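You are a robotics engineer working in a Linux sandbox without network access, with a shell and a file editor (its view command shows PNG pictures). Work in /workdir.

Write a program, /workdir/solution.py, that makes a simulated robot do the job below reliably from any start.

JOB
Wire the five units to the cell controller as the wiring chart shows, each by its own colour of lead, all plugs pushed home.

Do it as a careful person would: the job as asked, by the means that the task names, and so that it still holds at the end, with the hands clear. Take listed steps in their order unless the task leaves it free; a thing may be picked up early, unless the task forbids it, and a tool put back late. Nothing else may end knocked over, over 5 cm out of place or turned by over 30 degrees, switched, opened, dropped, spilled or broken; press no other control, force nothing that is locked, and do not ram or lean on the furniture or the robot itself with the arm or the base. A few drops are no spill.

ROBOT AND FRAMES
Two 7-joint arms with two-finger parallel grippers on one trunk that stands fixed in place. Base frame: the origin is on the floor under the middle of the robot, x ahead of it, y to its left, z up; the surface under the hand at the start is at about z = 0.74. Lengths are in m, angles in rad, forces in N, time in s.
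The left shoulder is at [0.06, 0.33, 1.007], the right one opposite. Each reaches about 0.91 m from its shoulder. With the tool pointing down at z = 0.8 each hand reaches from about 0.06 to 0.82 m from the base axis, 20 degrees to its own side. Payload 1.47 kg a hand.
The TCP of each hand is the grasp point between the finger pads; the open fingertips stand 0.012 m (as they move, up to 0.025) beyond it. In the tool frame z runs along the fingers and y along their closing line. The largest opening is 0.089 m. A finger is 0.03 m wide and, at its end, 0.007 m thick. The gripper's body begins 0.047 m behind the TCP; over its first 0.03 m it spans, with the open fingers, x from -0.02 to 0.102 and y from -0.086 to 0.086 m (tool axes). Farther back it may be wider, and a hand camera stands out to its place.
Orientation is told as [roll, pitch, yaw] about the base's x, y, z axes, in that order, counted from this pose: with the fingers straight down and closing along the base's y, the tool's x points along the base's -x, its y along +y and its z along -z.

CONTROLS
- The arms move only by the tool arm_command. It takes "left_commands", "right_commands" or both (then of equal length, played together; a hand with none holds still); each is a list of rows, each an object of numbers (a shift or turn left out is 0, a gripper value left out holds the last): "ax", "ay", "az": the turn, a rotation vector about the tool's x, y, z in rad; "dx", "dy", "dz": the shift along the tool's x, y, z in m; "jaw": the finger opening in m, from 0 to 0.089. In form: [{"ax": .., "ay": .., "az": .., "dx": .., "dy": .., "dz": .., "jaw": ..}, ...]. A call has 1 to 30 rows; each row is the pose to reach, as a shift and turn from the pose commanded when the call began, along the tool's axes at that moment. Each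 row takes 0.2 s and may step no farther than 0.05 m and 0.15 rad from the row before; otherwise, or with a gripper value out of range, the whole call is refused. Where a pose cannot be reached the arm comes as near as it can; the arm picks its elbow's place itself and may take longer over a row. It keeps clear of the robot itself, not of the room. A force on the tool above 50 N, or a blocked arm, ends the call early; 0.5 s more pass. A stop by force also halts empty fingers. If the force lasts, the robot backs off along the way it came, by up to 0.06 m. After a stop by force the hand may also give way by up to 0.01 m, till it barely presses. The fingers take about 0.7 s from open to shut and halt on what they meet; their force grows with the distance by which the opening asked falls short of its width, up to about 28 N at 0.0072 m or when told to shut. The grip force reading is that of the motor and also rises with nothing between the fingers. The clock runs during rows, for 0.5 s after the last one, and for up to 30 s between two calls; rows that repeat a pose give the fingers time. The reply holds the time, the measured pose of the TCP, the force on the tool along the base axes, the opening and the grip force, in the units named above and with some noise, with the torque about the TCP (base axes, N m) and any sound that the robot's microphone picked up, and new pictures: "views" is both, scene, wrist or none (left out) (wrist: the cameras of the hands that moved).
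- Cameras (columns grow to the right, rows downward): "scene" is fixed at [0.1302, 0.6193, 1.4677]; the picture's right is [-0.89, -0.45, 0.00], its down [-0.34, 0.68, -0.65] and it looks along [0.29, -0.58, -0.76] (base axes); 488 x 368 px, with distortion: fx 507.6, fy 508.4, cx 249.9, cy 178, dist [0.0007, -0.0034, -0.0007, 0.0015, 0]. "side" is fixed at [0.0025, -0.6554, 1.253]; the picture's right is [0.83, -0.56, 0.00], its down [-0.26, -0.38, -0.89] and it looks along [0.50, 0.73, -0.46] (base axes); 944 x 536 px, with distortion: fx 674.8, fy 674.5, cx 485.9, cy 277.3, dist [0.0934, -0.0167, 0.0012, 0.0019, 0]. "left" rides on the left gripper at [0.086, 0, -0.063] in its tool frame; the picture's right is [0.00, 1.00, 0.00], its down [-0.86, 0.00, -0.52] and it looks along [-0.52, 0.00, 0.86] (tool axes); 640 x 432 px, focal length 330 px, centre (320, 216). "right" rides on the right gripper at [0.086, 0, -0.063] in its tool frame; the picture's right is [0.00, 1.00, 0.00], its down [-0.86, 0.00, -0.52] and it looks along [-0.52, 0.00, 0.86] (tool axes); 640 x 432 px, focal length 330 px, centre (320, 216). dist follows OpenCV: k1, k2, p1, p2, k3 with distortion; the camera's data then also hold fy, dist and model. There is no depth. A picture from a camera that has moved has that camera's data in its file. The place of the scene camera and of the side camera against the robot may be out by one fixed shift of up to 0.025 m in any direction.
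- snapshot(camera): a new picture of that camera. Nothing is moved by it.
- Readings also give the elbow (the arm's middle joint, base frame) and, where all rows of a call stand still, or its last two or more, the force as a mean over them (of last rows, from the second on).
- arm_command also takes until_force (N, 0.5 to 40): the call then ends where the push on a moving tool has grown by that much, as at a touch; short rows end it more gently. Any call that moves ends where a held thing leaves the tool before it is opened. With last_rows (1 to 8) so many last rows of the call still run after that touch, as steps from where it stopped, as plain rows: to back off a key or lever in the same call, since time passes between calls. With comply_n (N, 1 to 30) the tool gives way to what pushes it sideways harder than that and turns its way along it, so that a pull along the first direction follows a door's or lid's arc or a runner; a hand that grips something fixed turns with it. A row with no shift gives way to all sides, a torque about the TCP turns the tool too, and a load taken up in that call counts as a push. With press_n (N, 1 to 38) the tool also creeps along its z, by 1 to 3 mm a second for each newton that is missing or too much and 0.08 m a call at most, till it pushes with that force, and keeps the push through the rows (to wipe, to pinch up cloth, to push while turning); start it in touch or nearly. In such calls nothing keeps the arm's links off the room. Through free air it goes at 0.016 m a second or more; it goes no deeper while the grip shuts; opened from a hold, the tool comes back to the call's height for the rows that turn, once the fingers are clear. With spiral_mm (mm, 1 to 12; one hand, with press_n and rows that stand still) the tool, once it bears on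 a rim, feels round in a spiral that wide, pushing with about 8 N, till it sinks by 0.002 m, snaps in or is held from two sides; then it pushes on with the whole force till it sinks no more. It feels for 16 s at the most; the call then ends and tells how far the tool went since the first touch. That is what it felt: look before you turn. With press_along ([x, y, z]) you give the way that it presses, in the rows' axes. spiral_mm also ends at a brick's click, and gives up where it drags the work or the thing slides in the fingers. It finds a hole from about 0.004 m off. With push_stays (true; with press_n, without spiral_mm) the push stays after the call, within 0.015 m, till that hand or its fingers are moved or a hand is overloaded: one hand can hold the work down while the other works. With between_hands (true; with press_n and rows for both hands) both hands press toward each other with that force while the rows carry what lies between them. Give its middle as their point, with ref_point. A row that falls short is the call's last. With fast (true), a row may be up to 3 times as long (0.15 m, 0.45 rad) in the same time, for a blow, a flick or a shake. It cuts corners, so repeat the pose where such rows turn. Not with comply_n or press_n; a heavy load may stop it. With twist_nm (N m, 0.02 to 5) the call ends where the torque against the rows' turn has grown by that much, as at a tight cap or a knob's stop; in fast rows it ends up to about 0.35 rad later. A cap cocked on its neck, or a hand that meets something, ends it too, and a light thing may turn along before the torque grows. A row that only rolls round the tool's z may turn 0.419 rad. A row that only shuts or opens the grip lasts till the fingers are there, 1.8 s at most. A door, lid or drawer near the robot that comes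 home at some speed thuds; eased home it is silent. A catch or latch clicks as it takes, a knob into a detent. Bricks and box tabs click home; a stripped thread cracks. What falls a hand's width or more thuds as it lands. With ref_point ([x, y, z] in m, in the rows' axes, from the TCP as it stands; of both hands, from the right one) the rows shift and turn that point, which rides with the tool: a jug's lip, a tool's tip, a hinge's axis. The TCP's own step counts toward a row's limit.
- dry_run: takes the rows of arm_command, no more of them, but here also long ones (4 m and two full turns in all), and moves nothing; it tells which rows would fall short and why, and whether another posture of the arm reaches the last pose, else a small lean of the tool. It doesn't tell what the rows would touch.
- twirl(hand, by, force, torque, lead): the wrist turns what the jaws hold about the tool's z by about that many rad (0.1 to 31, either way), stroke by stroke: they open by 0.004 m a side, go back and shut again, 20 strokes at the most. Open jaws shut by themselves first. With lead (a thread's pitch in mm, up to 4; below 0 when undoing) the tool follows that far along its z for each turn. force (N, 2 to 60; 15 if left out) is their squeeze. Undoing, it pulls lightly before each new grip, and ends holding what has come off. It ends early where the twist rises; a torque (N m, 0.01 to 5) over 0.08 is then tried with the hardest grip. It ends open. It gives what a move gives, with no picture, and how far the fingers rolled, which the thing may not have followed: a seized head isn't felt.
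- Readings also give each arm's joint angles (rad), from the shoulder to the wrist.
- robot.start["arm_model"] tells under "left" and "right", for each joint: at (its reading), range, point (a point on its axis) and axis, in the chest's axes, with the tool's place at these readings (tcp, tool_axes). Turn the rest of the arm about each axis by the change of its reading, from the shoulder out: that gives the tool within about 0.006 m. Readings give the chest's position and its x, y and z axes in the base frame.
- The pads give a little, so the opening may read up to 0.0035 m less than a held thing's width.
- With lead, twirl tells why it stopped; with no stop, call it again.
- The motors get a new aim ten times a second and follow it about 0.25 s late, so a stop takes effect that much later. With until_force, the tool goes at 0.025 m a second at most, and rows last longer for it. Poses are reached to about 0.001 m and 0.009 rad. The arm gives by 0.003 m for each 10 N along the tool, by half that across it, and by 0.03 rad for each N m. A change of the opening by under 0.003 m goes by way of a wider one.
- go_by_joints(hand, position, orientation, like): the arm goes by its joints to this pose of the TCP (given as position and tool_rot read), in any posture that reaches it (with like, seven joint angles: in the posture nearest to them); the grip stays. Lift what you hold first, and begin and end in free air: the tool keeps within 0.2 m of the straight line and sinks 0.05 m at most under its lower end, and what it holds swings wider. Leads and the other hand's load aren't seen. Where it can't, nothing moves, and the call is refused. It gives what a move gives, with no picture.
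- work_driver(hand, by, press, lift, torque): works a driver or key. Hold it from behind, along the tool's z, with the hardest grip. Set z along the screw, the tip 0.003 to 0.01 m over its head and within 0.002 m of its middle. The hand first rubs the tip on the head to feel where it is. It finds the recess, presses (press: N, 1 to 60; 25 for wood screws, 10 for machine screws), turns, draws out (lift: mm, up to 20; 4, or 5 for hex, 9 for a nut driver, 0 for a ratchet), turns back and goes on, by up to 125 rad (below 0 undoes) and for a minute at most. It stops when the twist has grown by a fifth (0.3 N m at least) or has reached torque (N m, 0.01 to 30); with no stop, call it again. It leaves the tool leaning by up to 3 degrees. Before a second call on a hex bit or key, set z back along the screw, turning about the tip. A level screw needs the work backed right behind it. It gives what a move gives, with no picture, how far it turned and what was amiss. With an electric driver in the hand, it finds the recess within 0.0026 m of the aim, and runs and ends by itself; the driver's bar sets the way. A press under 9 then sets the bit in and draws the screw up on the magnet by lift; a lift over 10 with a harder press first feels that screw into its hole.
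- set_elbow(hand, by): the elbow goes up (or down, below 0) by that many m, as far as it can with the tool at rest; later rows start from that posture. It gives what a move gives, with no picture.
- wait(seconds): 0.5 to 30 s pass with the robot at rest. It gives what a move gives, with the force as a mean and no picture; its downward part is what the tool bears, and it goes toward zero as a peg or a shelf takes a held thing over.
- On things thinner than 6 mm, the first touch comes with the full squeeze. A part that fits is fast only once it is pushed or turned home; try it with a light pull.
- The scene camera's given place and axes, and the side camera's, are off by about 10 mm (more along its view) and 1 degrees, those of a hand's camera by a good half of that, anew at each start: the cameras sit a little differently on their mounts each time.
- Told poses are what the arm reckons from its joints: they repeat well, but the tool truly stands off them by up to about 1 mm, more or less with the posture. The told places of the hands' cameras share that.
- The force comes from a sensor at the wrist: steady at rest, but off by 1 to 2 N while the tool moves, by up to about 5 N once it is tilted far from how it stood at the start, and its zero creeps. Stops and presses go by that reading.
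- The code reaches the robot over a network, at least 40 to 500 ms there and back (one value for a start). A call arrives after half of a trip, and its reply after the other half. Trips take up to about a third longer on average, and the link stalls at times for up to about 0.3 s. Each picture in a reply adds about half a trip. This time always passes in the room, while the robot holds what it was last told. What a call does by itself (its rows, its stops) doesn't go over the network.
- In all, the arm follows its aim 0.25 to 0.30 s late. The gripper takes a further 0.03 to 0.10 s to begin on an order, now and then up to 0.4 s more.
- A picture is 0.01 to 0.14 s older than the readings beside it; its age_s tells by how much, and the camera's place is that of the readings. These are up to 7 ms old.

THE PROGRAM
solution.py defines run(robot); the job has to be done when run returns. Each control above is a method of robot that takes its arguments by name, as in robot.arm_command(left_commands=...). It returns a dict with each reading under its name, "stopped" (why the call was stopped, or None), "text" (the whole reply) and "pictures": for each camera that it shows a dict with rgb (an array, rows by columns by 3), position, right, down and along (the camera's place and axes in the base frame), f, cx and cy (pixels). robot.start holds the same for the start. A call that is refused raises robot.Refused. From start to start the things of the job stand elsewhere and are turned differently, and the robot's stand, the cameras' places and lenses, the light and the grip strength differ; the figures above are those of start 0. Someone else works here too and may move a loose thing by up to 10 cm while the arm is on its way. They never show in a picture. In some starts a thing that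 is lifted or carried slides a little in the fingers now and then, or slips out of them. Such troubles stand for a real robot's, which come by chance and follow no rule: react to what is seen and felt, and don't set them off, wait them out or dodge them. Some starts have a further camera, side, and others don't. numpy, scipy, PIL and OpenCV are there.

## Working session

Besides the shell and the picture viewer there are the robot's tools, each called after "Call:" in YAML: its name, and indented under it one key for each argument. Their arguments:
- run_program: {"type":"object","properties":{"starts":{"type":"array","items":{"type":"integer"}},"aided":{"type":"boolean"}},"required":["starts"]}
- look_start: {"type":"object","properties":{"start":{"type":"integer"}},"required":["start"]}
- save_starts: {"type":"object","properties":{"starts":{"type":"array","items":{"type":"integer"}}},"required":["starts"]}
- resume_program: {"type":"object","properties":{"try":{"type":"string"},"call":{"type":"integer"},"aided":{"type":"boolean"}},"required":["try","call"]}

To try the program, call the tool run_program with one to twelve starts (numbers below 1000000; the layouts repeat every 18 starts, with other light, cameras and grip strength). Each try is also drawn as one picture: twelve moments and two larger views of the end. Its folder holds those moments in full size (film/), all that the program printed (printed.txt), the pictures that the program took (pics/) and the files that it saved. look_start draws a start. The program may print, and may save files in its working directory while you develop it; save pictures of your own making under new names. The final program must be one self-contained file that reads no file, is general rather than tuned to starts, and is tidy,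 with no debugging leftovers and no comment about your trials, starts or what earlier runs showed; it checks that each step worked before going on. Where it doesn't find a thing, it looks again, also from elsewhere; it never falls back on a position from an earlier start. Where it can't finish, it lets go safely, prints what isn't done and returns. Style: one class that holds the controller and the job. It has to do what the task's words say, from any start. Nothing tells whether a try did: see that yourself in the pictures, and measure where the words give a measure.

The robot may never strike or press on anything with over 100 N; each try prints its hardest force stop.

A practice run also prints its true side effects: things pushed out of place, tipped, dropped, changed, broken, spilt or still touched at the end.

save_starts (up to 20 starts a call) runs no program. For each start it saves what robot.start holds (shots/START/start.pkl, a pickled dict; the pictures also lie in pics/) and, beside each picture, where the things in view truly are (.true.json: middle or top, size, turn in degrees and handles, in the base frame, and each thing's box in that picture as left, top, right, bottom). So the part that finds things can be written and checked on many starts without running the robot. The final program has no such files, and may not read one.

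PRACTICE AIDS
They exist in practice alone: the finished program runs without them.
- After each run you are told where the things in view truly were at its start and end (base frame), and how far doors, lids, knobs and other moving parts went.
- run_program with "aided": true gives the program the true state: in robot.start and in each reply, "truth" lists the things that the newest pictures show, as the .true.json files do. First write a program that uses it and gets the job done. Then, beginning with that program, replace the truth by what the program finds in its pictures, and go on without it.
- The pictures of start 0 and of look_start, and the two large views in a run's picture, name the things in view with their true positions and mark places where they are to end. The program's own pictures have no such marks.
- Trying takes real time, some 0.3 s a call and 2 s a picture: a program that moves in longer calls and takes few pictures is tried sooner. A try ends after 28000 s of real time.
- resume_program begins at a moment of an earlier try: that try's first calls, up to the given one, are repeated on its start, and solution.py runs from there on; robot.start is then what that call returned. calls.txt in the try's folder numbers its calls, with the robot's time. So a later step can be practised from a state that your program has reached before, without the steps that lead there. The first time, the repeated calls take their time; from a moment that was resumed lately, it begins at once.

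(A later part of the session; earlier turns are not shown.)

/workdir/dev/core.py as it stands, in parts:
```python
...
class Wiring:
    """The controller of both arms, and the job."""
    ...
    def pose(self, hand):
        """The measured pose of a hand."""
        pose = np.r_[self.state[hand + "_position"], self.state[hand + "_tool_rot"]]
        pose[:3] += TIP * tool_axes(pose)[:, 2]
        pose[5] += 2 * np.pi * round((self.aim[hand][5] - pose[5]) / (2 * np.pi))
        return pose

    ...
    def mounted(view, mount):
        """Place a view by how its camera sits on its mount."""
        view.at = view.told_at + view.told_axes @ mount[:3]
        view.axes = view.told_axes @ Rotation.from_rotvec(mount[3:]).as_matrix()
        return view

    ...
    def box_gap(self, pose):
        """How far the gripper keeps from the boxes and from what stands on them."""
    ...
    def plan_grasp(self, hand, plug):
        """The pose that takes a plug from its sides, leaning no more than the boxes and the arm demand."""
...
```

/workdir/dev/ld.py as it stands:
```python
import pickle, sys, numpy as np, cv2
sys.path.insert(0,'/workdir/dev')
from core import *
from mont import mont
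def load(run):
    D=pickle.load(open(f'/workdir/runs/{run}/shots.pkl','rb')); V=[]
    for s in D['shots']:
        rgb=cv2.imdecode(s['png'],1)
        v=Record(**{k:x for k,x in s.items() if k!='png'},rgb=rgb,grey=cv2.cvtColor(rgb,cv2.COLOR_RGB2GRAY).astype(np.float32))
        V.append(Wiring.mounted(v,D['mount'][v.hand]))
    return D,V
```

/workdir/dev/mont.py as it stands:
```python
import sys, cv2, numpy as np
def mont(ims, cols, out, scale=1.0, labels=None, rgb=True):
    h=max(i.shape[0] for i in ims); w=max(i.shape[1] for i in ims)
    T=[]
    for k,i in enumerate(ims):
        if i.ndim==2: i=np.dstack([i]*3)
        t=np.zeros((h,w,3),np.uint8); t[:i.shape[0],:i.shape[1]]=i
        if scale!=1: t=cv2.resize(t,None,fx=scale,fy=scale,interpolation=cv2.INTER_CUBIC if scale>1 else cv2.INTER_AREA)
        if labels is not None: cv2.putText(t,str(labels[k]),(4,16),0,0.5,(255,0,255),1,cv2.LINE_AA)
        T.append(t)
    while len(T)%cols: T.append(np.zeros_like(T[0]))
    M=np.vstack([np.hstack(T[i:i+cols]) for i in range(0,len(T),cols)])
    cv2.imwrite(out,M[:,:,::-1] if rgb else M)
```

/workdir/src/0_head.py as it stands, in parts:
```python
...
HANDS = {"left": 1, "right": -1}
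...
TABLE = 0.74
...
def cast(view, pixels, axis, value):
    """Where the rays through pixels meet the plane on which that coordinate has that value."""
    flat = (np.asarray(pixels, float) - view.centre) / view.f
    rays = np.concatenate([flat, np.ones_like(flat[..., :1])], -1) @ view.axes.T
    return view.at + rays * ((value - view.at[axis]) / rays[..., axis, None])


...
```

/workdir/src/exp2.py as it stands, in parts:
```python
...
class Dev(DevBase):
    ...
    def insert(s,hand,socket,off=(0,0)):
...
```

View /workdir/runs/009_start7/film.png

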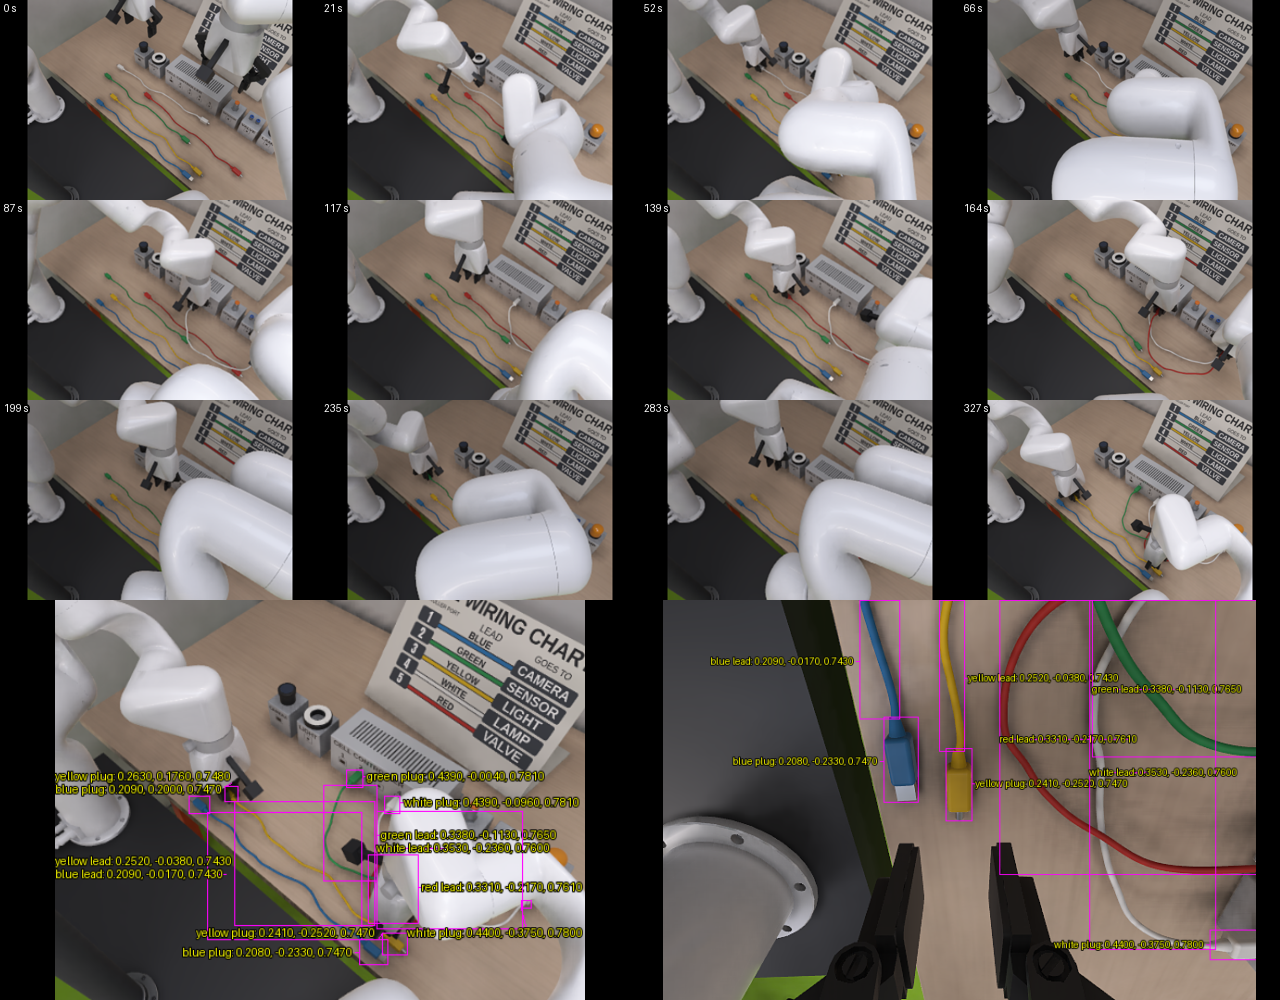

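```bash
cd /workdir; cat > dev/hard.py <<'EOF'
import sys,json; sys.path.insert(0,'/workdir/dev')
from core import *
LAY={0:(.455,.05),1:(.455,0),2:(.555,0),3:(.505,-.05),4:(.555,-.05),5:(.455,0),6:(.455,0),7:(.455,-.05),8:(.455,0),9:(.455,0),10:(.555,0),11:(.505,.05),12:(.455,0),13:(.455,.1),14:(.455,0),15:(.455,.1),16:(.455,0),17:(.505,.05)}
OFF=[0.27,0.185,0.092,0.046,0,-0.046,-0.092,-0.175,-0.25,-0.325]
def fake(s):
    w=Wiring.__new__(Wiring); fx,y=LAY[s]
    w.sockets=[Record(at=np.array([fx,y+o,0.78]),is_port=abs(o)<0.1,flat=k in(0,2),filled=False) for k,o in enumerate(OFF)]
    w.face,w.middle=fx,y-0.0275
    return w
if __name__=='__main__':
  for s in range(18):
    w=fake(s); T={}
    for c in('scene','left','right','side'):
        try: t=json.load(open(f'/workdir/shots/{s}/pics/000_{c}.true.json'))['things']
        except: continue
        for p in t:
            if 'plug' in p['name']: T[(p['name'].split()[0],abs(p['yaw'])<90)]=p
    out=[]
    for c in('blue','green','yellow','white','red'):
        r=[]
        for h,l in(('left',True),('right',False)):
            p=T.get((c,l))
            if p is None: r.append((9,'?')); continue
            g=w.plan_grasp(h,Record(at=np.array(p['centre'])+[0,0,.0005],heading=np.radians(p['yaw']+90),pitch=0))
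            r.append((g.cost,'%.0f,%.0f:%.0f°%s'%((w.face-p['centre'][0])*1000,(p['centre'][1]-LAY[s][1])*1000,abs(np.degrees(g.pose[3])),'' if w.box_gap(g.pose)>0.002 else '(%.0f)'%(w.box_gap(g.pose)*1000))))
        if min(r)[0]>0.1: out.append(c[0]+' '+r[0][1]+' | '+r[1][1])
    print(s,'   '.join(out))
EOF
python3 dev/hard.py
```

```text
0 
1 w 51,150:10° | 14,-278:24°(-5)
2 
3 
4 
5 
6 w 57,204:10° | 57,-225:10°
7 
8 r 16,66:24°(-6) | 45,-362:18°
9 g 19,149:24°(-2) | 58,-279:10°
10 r 23,225:24° | 20,-205:24°(-0)
11 w 10,217:24°(-9) | 33,-212:24°
12 w 46,200:18° | 59,-226:10°
13 w 52,246:14° | 43,-183:18°   r 25,99:24°(0) | 44,-330:18°
14 r 8,100:24°(-12) | 22,-329:24°(2)
15 r 20,296:24°(0) | 41,-133:21°
16 
17 g 47,296:18° | 14,-132:24°(-6)
```

Call:
save_starts:
  starts: [1000,1001,1002,1003,1004,1005,1006,1007,1008,1009,1010,1011,1012,1013,1014,1015,1016,1017]

```text
shots/1000: start.pkl, pics/000_scene.true.json, pics/000_right.true.json, pics/000_left.true.json, pics/000_side.true.json
shots/1001: start.pkl, pics/000_scene.true.json, pics/000_right.true.json, pics/000_left.true.json, pics/000_side.true.json
shots/1002: start.pkl, pics/000_scene.true.json, pics/000_right.true.json, pics/000_left.true.json, pics/000_side.true.json
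shots/1003: start.pkl, pics/000_scene.true.json, pics/000_right.true.json, pics/000_left.true.json, pics/000_side.true.json
shots/1004: start.pkl, pics/000_scene.true.json, pics/000_right.true.json, pics/000_left.true.json, pics/000_side.true.json
shots/1005: start.pkl, pics/000_scene.true.json, pics/000_right.true.json, pics/000_left.true.json, pics/000_side.true.json
shots/1006: start.pkl, pics/000_scene.true.json, pics/000_right.true.json, pics/000_left.true.json, pics/000_side.true.json
shots/1007: start.pkl, pics/000_scene.true.json, pics/000_right.true.json, pics/000_left.true.json, pics/000_side.true.json
shots/1008: start.pkl, pics/000_scene.true.json, pics/000_right.true.json, pics/000_left.true.json, pics/000_side.true.json
shots/1009: start.pkl, pics/000_scene.true.json, pics/000_right.true.json, pics/000_left.true.json, pics/000_side.true.json
shots/1010: start.pkl, pics/000_scene.true.json, pics/000_right.true.json, pics/000_left.true.json, pics/000_side.true.json
shots/1011: start.pkl, pics/000_scene.true.json, pics/000_right.true.json, pics/000_left.true.json, pics/000_side.true.json
shots/1012: start.pkl, pics/000_scene.true.json, pics/000_right.true.json, pics/000_left.true.json, pics/000_side.true.json
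shots/1013: start.pkl, pics/000_scene.true.json, pics/000_right.true.json, pics/000_left.true.json, pics/000_side.true.json
shots/1014: start.pkl, pics/000_scene.true.json, pics/000_right.true.json, pics/000_left.true.json, pics/000_side.true.json
shots/1015: start.pkl, pics/000_scene.true.json, pics/000_right.true.json, pics/000_left.true.json, pics/000_side.true.json
shots/1016: start.pkl, pics/000_scene.true.json, pics/000_right.true.json, pics/000_left.true.json, pics/000_side.true.json
shots/1017: start.pkl, pics/000_scene.true.json, pics/000_right.true.json, pics/000_left.true.json, pics/000_side.true.json
```

```bash
cd /workdir; python3 - <<'EOF'
import sys; sys.path.insert(0,'dev')
from ld import *
L=list(range(18))+list(range(1000,1018))
mont([pickle.load(open(f'shots/{s}/start.pkl','rb'))['pictures']['right']['rgb'][::-1,::-1] for s in L],6,'tmp/a.png',0.42,L)
D,V=load('009_start7')
S=[v for v in V if v.tag=='pre'][:3]+[v for v in V if v.tag=='held'][:2]+[v for v in V if v.tag=='post'][:1]+[v for v in V if v.tag=='above'][3:6]
mont([v.rgb[::-1,::-1] for v in S],3,'tmp/b.png',0.85,[v.tag for v in S])
EOF
```

```text
(no output)
```

View /workdir/tmp/a.png

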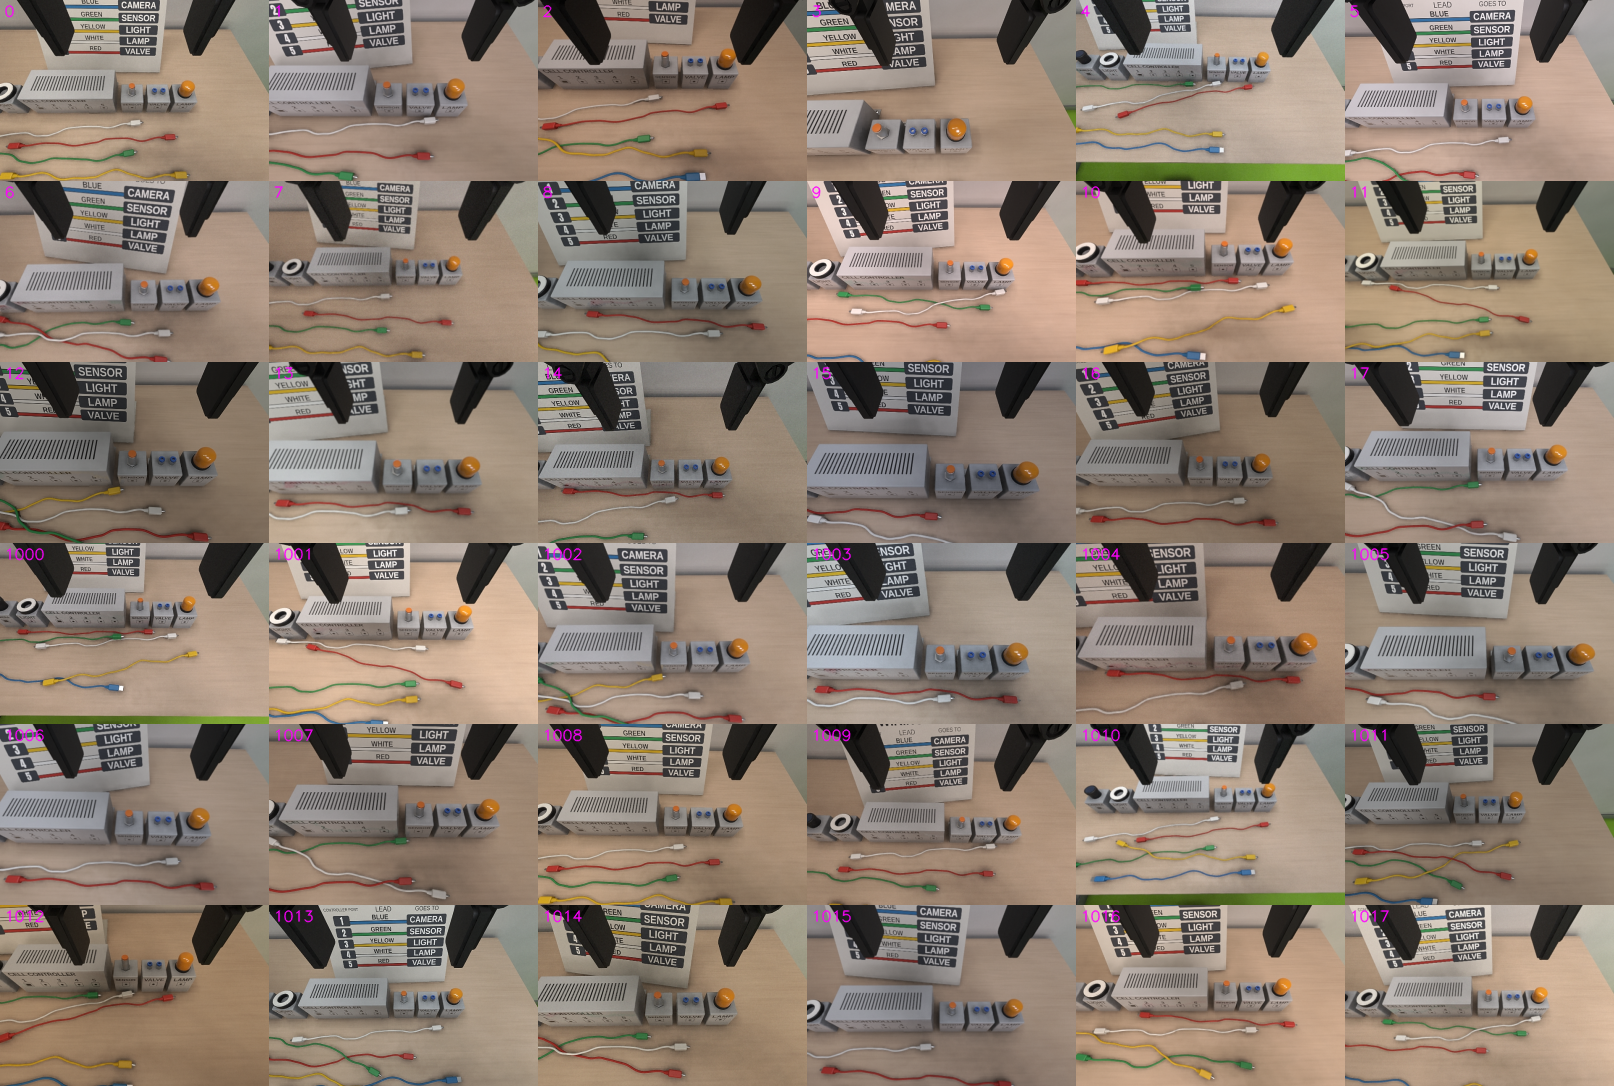

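View /workdir/tmp/b.png

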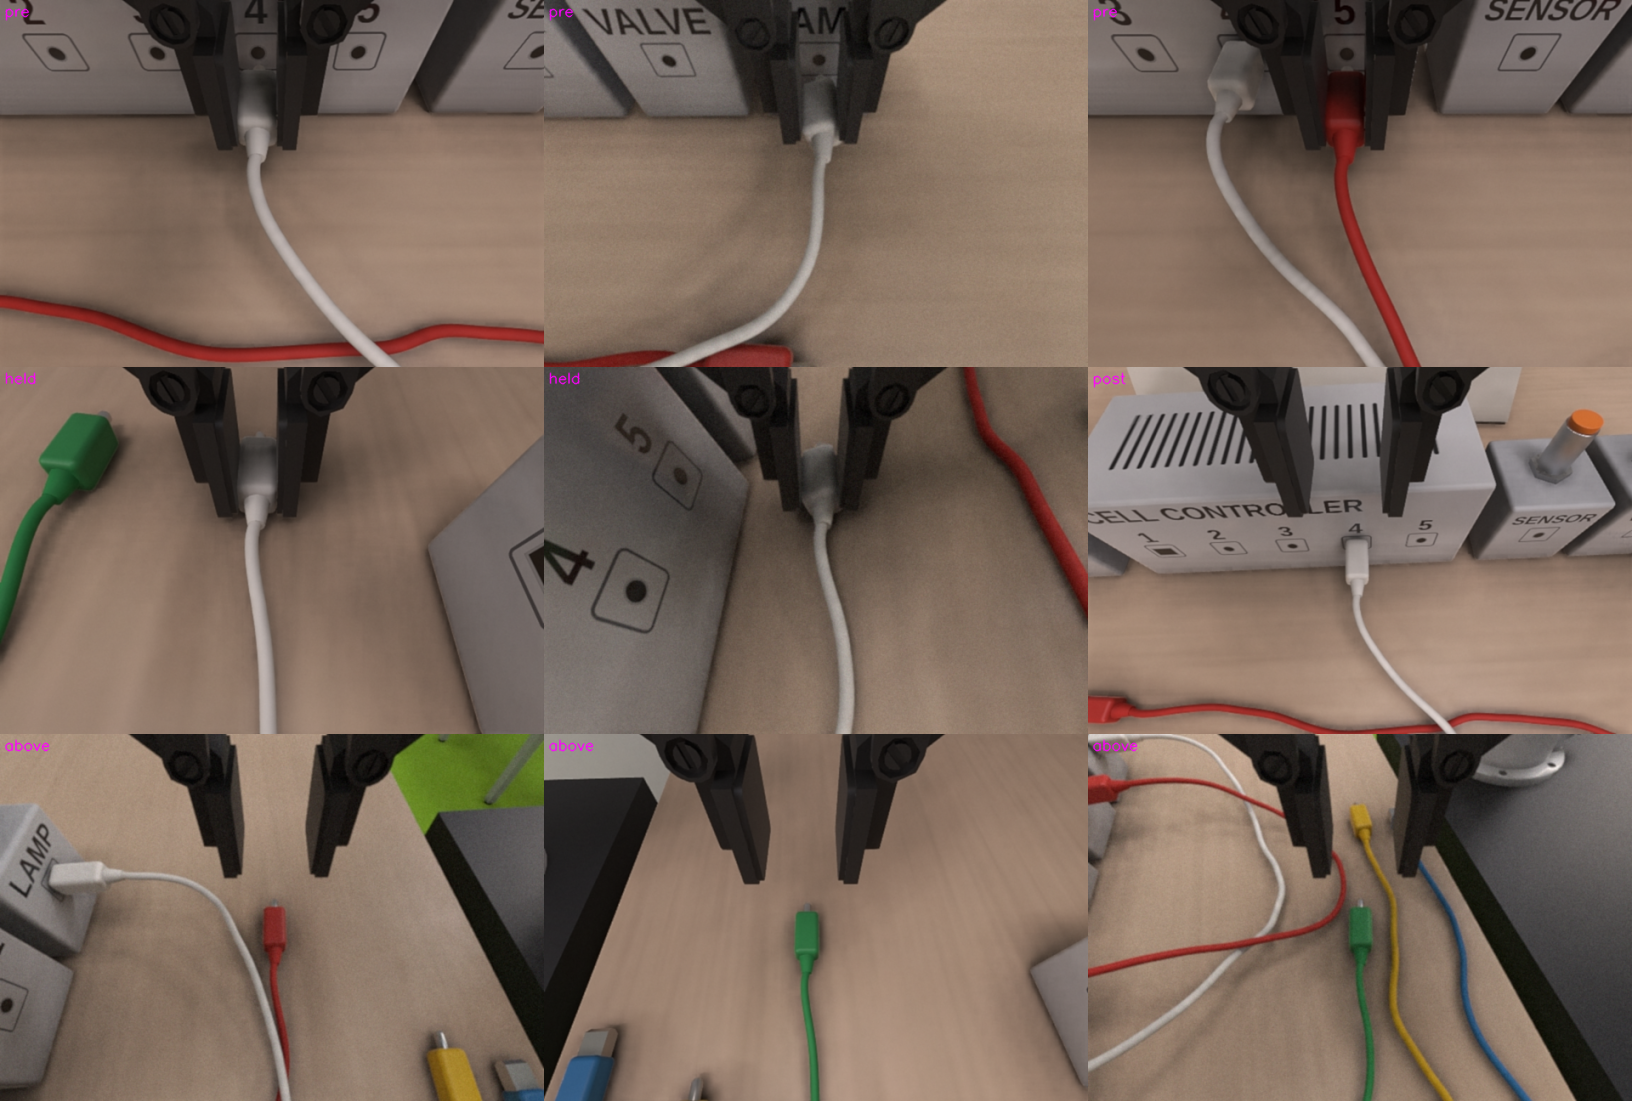

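```bash
cd /workdir; cat > dev/col.py <<'EOF'
import sys,json; sys.path.insert(0,'/workdir/dev')
from ld import *
from hard import LAY
import matplotlib; matplotlib.use('Agg'); import matplotlib.pyplot as plt
def mk(p,hand):
    v=Record(hand=hand,rgb=p['rgb'],f=p['f'],centre=np.array([p['cx'],p['cy']])-.5,told_at=np.array(p['position']),told_axes=np.array([p[k] for k in('right','down','along')]).T)
    return Wiring.mounted(v,np.zeros(6))
fig,ax=plt.subplots(1,2,figsize=(16,8))
for s in list(range(18))+list(range(1000,1018)):
    d=pickle.load(open(f'shots/{s}/start.pkl','rb')); fx,cy=LAY[s%18]
    for h in HANDS:
        v=mk(d['pictures'][h],h)
        uv=np.dstack(np.mgrid[0:640:2,0:432:2]); P=cast(v,uv,2,TABLE); im=cv2.GaussianBlur(v.rgb.astype(np.float32),(0,0),0.8)[::2,::2].transpose(1,0,2)
        m=(P[...,0]<fx-0.015)&(P[...,0]>fx-0.25)&(abs(P[...,1]-cy)<0.55)&(im.max(-1)>60)
        if m.sum()<3000: continue
        t=np.median(im[m],0); n=im[m]/t; n=n[np.random.rand(len(n))<0.25]
        c=3*n/n.sum(1,keepdims=True)
        a=(c[:,0]-c[:,1])/2**.5; b=(c[:,0]+c[:,1]-2*c[:,2])/6**.5
        col=np.clip(n*[0.75,0.6,0.5],0,1)
        ax[0].scatter(a,b,c=col,s=1,lw=0); k=np.hypot(a,b)<0.35; ax[1].scatter(-(a*0.5+b*0.86)[k],n.mean(1)[k],c=col[k]*0.7,s=1,lw=0)
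ax[0].grid(); ax[1].grid(); plt.tight_layout(); plt.savefig('tmp/a.png',dpi=90)
EOF
python3 dev/col.py
```

```text
Traceback (most recent call last):
  File "/workdir/dev/col.py", line 4, in <module>
    import matplotlib; matplotlib.use('Agg'); import matplotlib.pyplot as plt
    ^^^^^^^^^^^^^^^^^
ModuleNotFoundError: No module named 'matplotlib'
```

View /workdir/tmp/a.png

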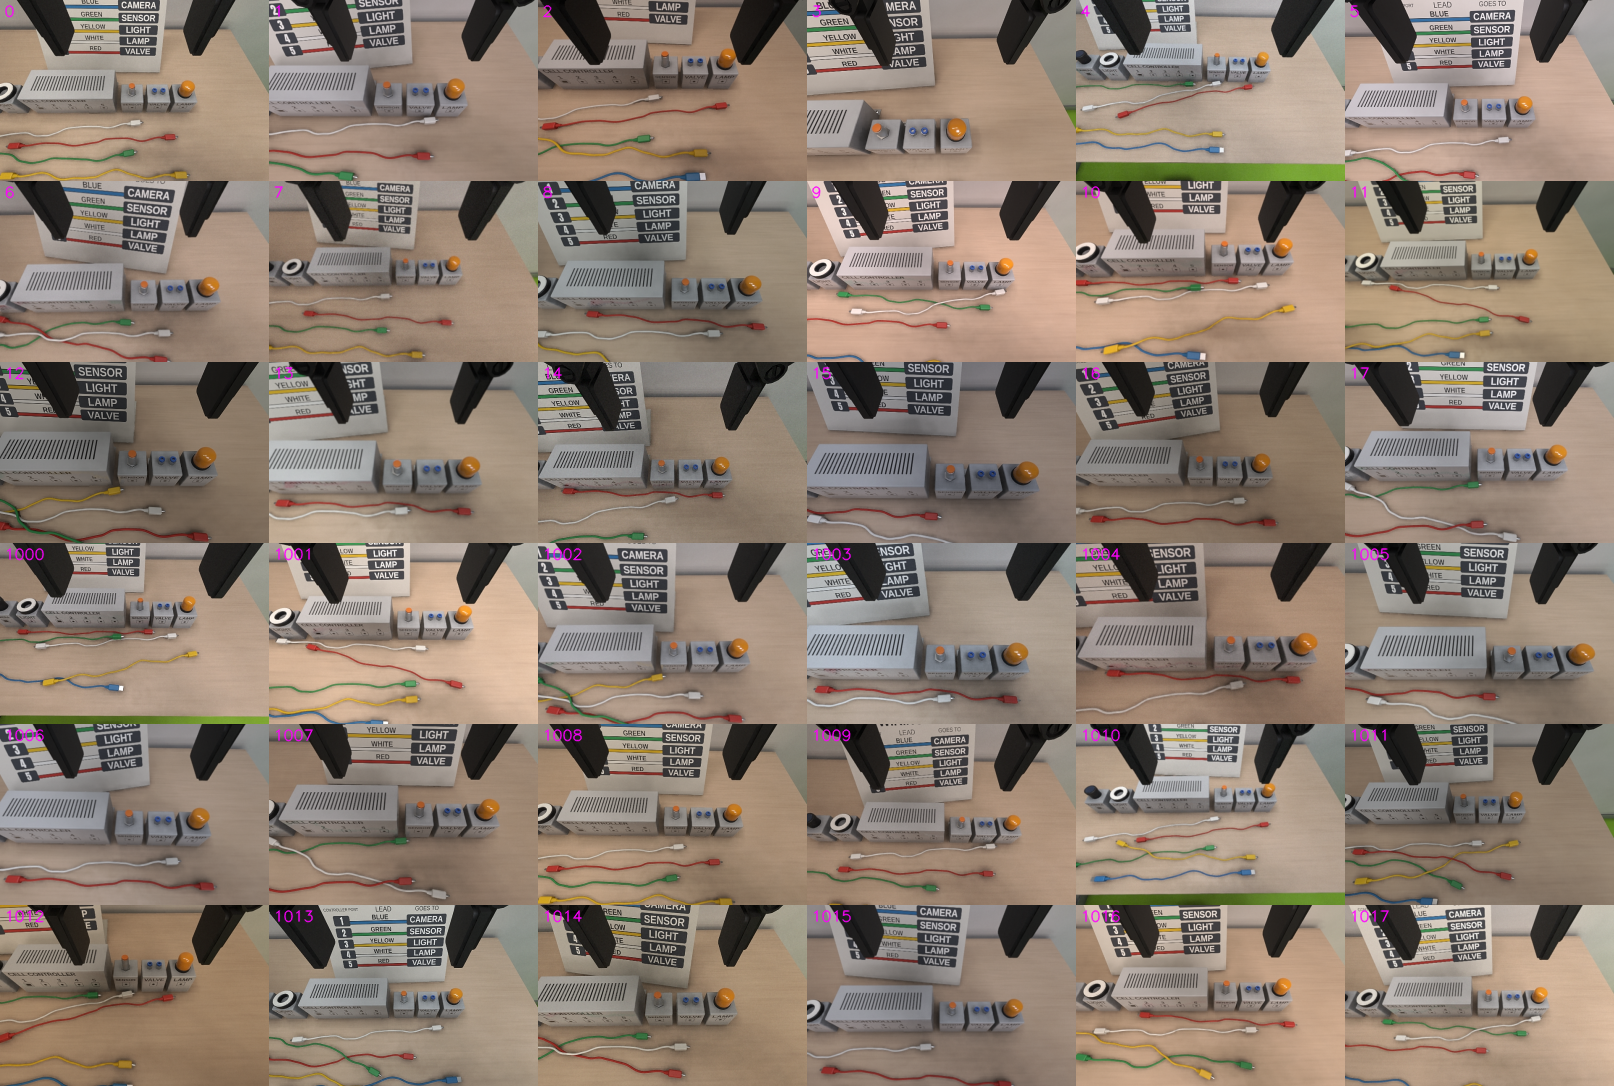

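```bash
cd /workdir; python3 - <<'EOF'
s=open('dev/col.py').read()
s=s.replace("import matplotlib; matplotlib.use('Agg'); import matplotlib.pyplot as plt\n","").replace("fig,ax=plt.subplots(1,2,figsize=(16,8))","A=np.zeros((600,600,3),np.uint8); B=A.copy()")
i=s.index("        ax[0].scatter")
s=s[:i]+'''        q=lambda t:np.clip(t,0,599).astype(int)
        A[q(300-b*250),q(300+a*250)]=col*255; k=np.hypot(a,b)<0.35
        B[q(600-n.mean(1)*300)[k],q(300-(a*0.5+b*0.86)*1000)[k]]=col[k]*255
for t in np.arange(-1,1.01,0.25):
    cv2.line(A,(int(300+t*250),0),(int(300+t*250),599),(70,70,70)); cv2.line(A,(0,int(300-t*250)),(599,int(300-t*250)),(70,70,70))
for t in range(0,600,100): cv2.line(B,(t,0),(t,599),(70,70,70)); cv2.line(B,(0,t*3//2),(599,t*3//2),(70,70,70))
mont([A,B],2,'tmp/c.png')
'''
open('dev/col.py','w').write(s)
EOF
python3 dev/col.py
```

```text
(no output)
```

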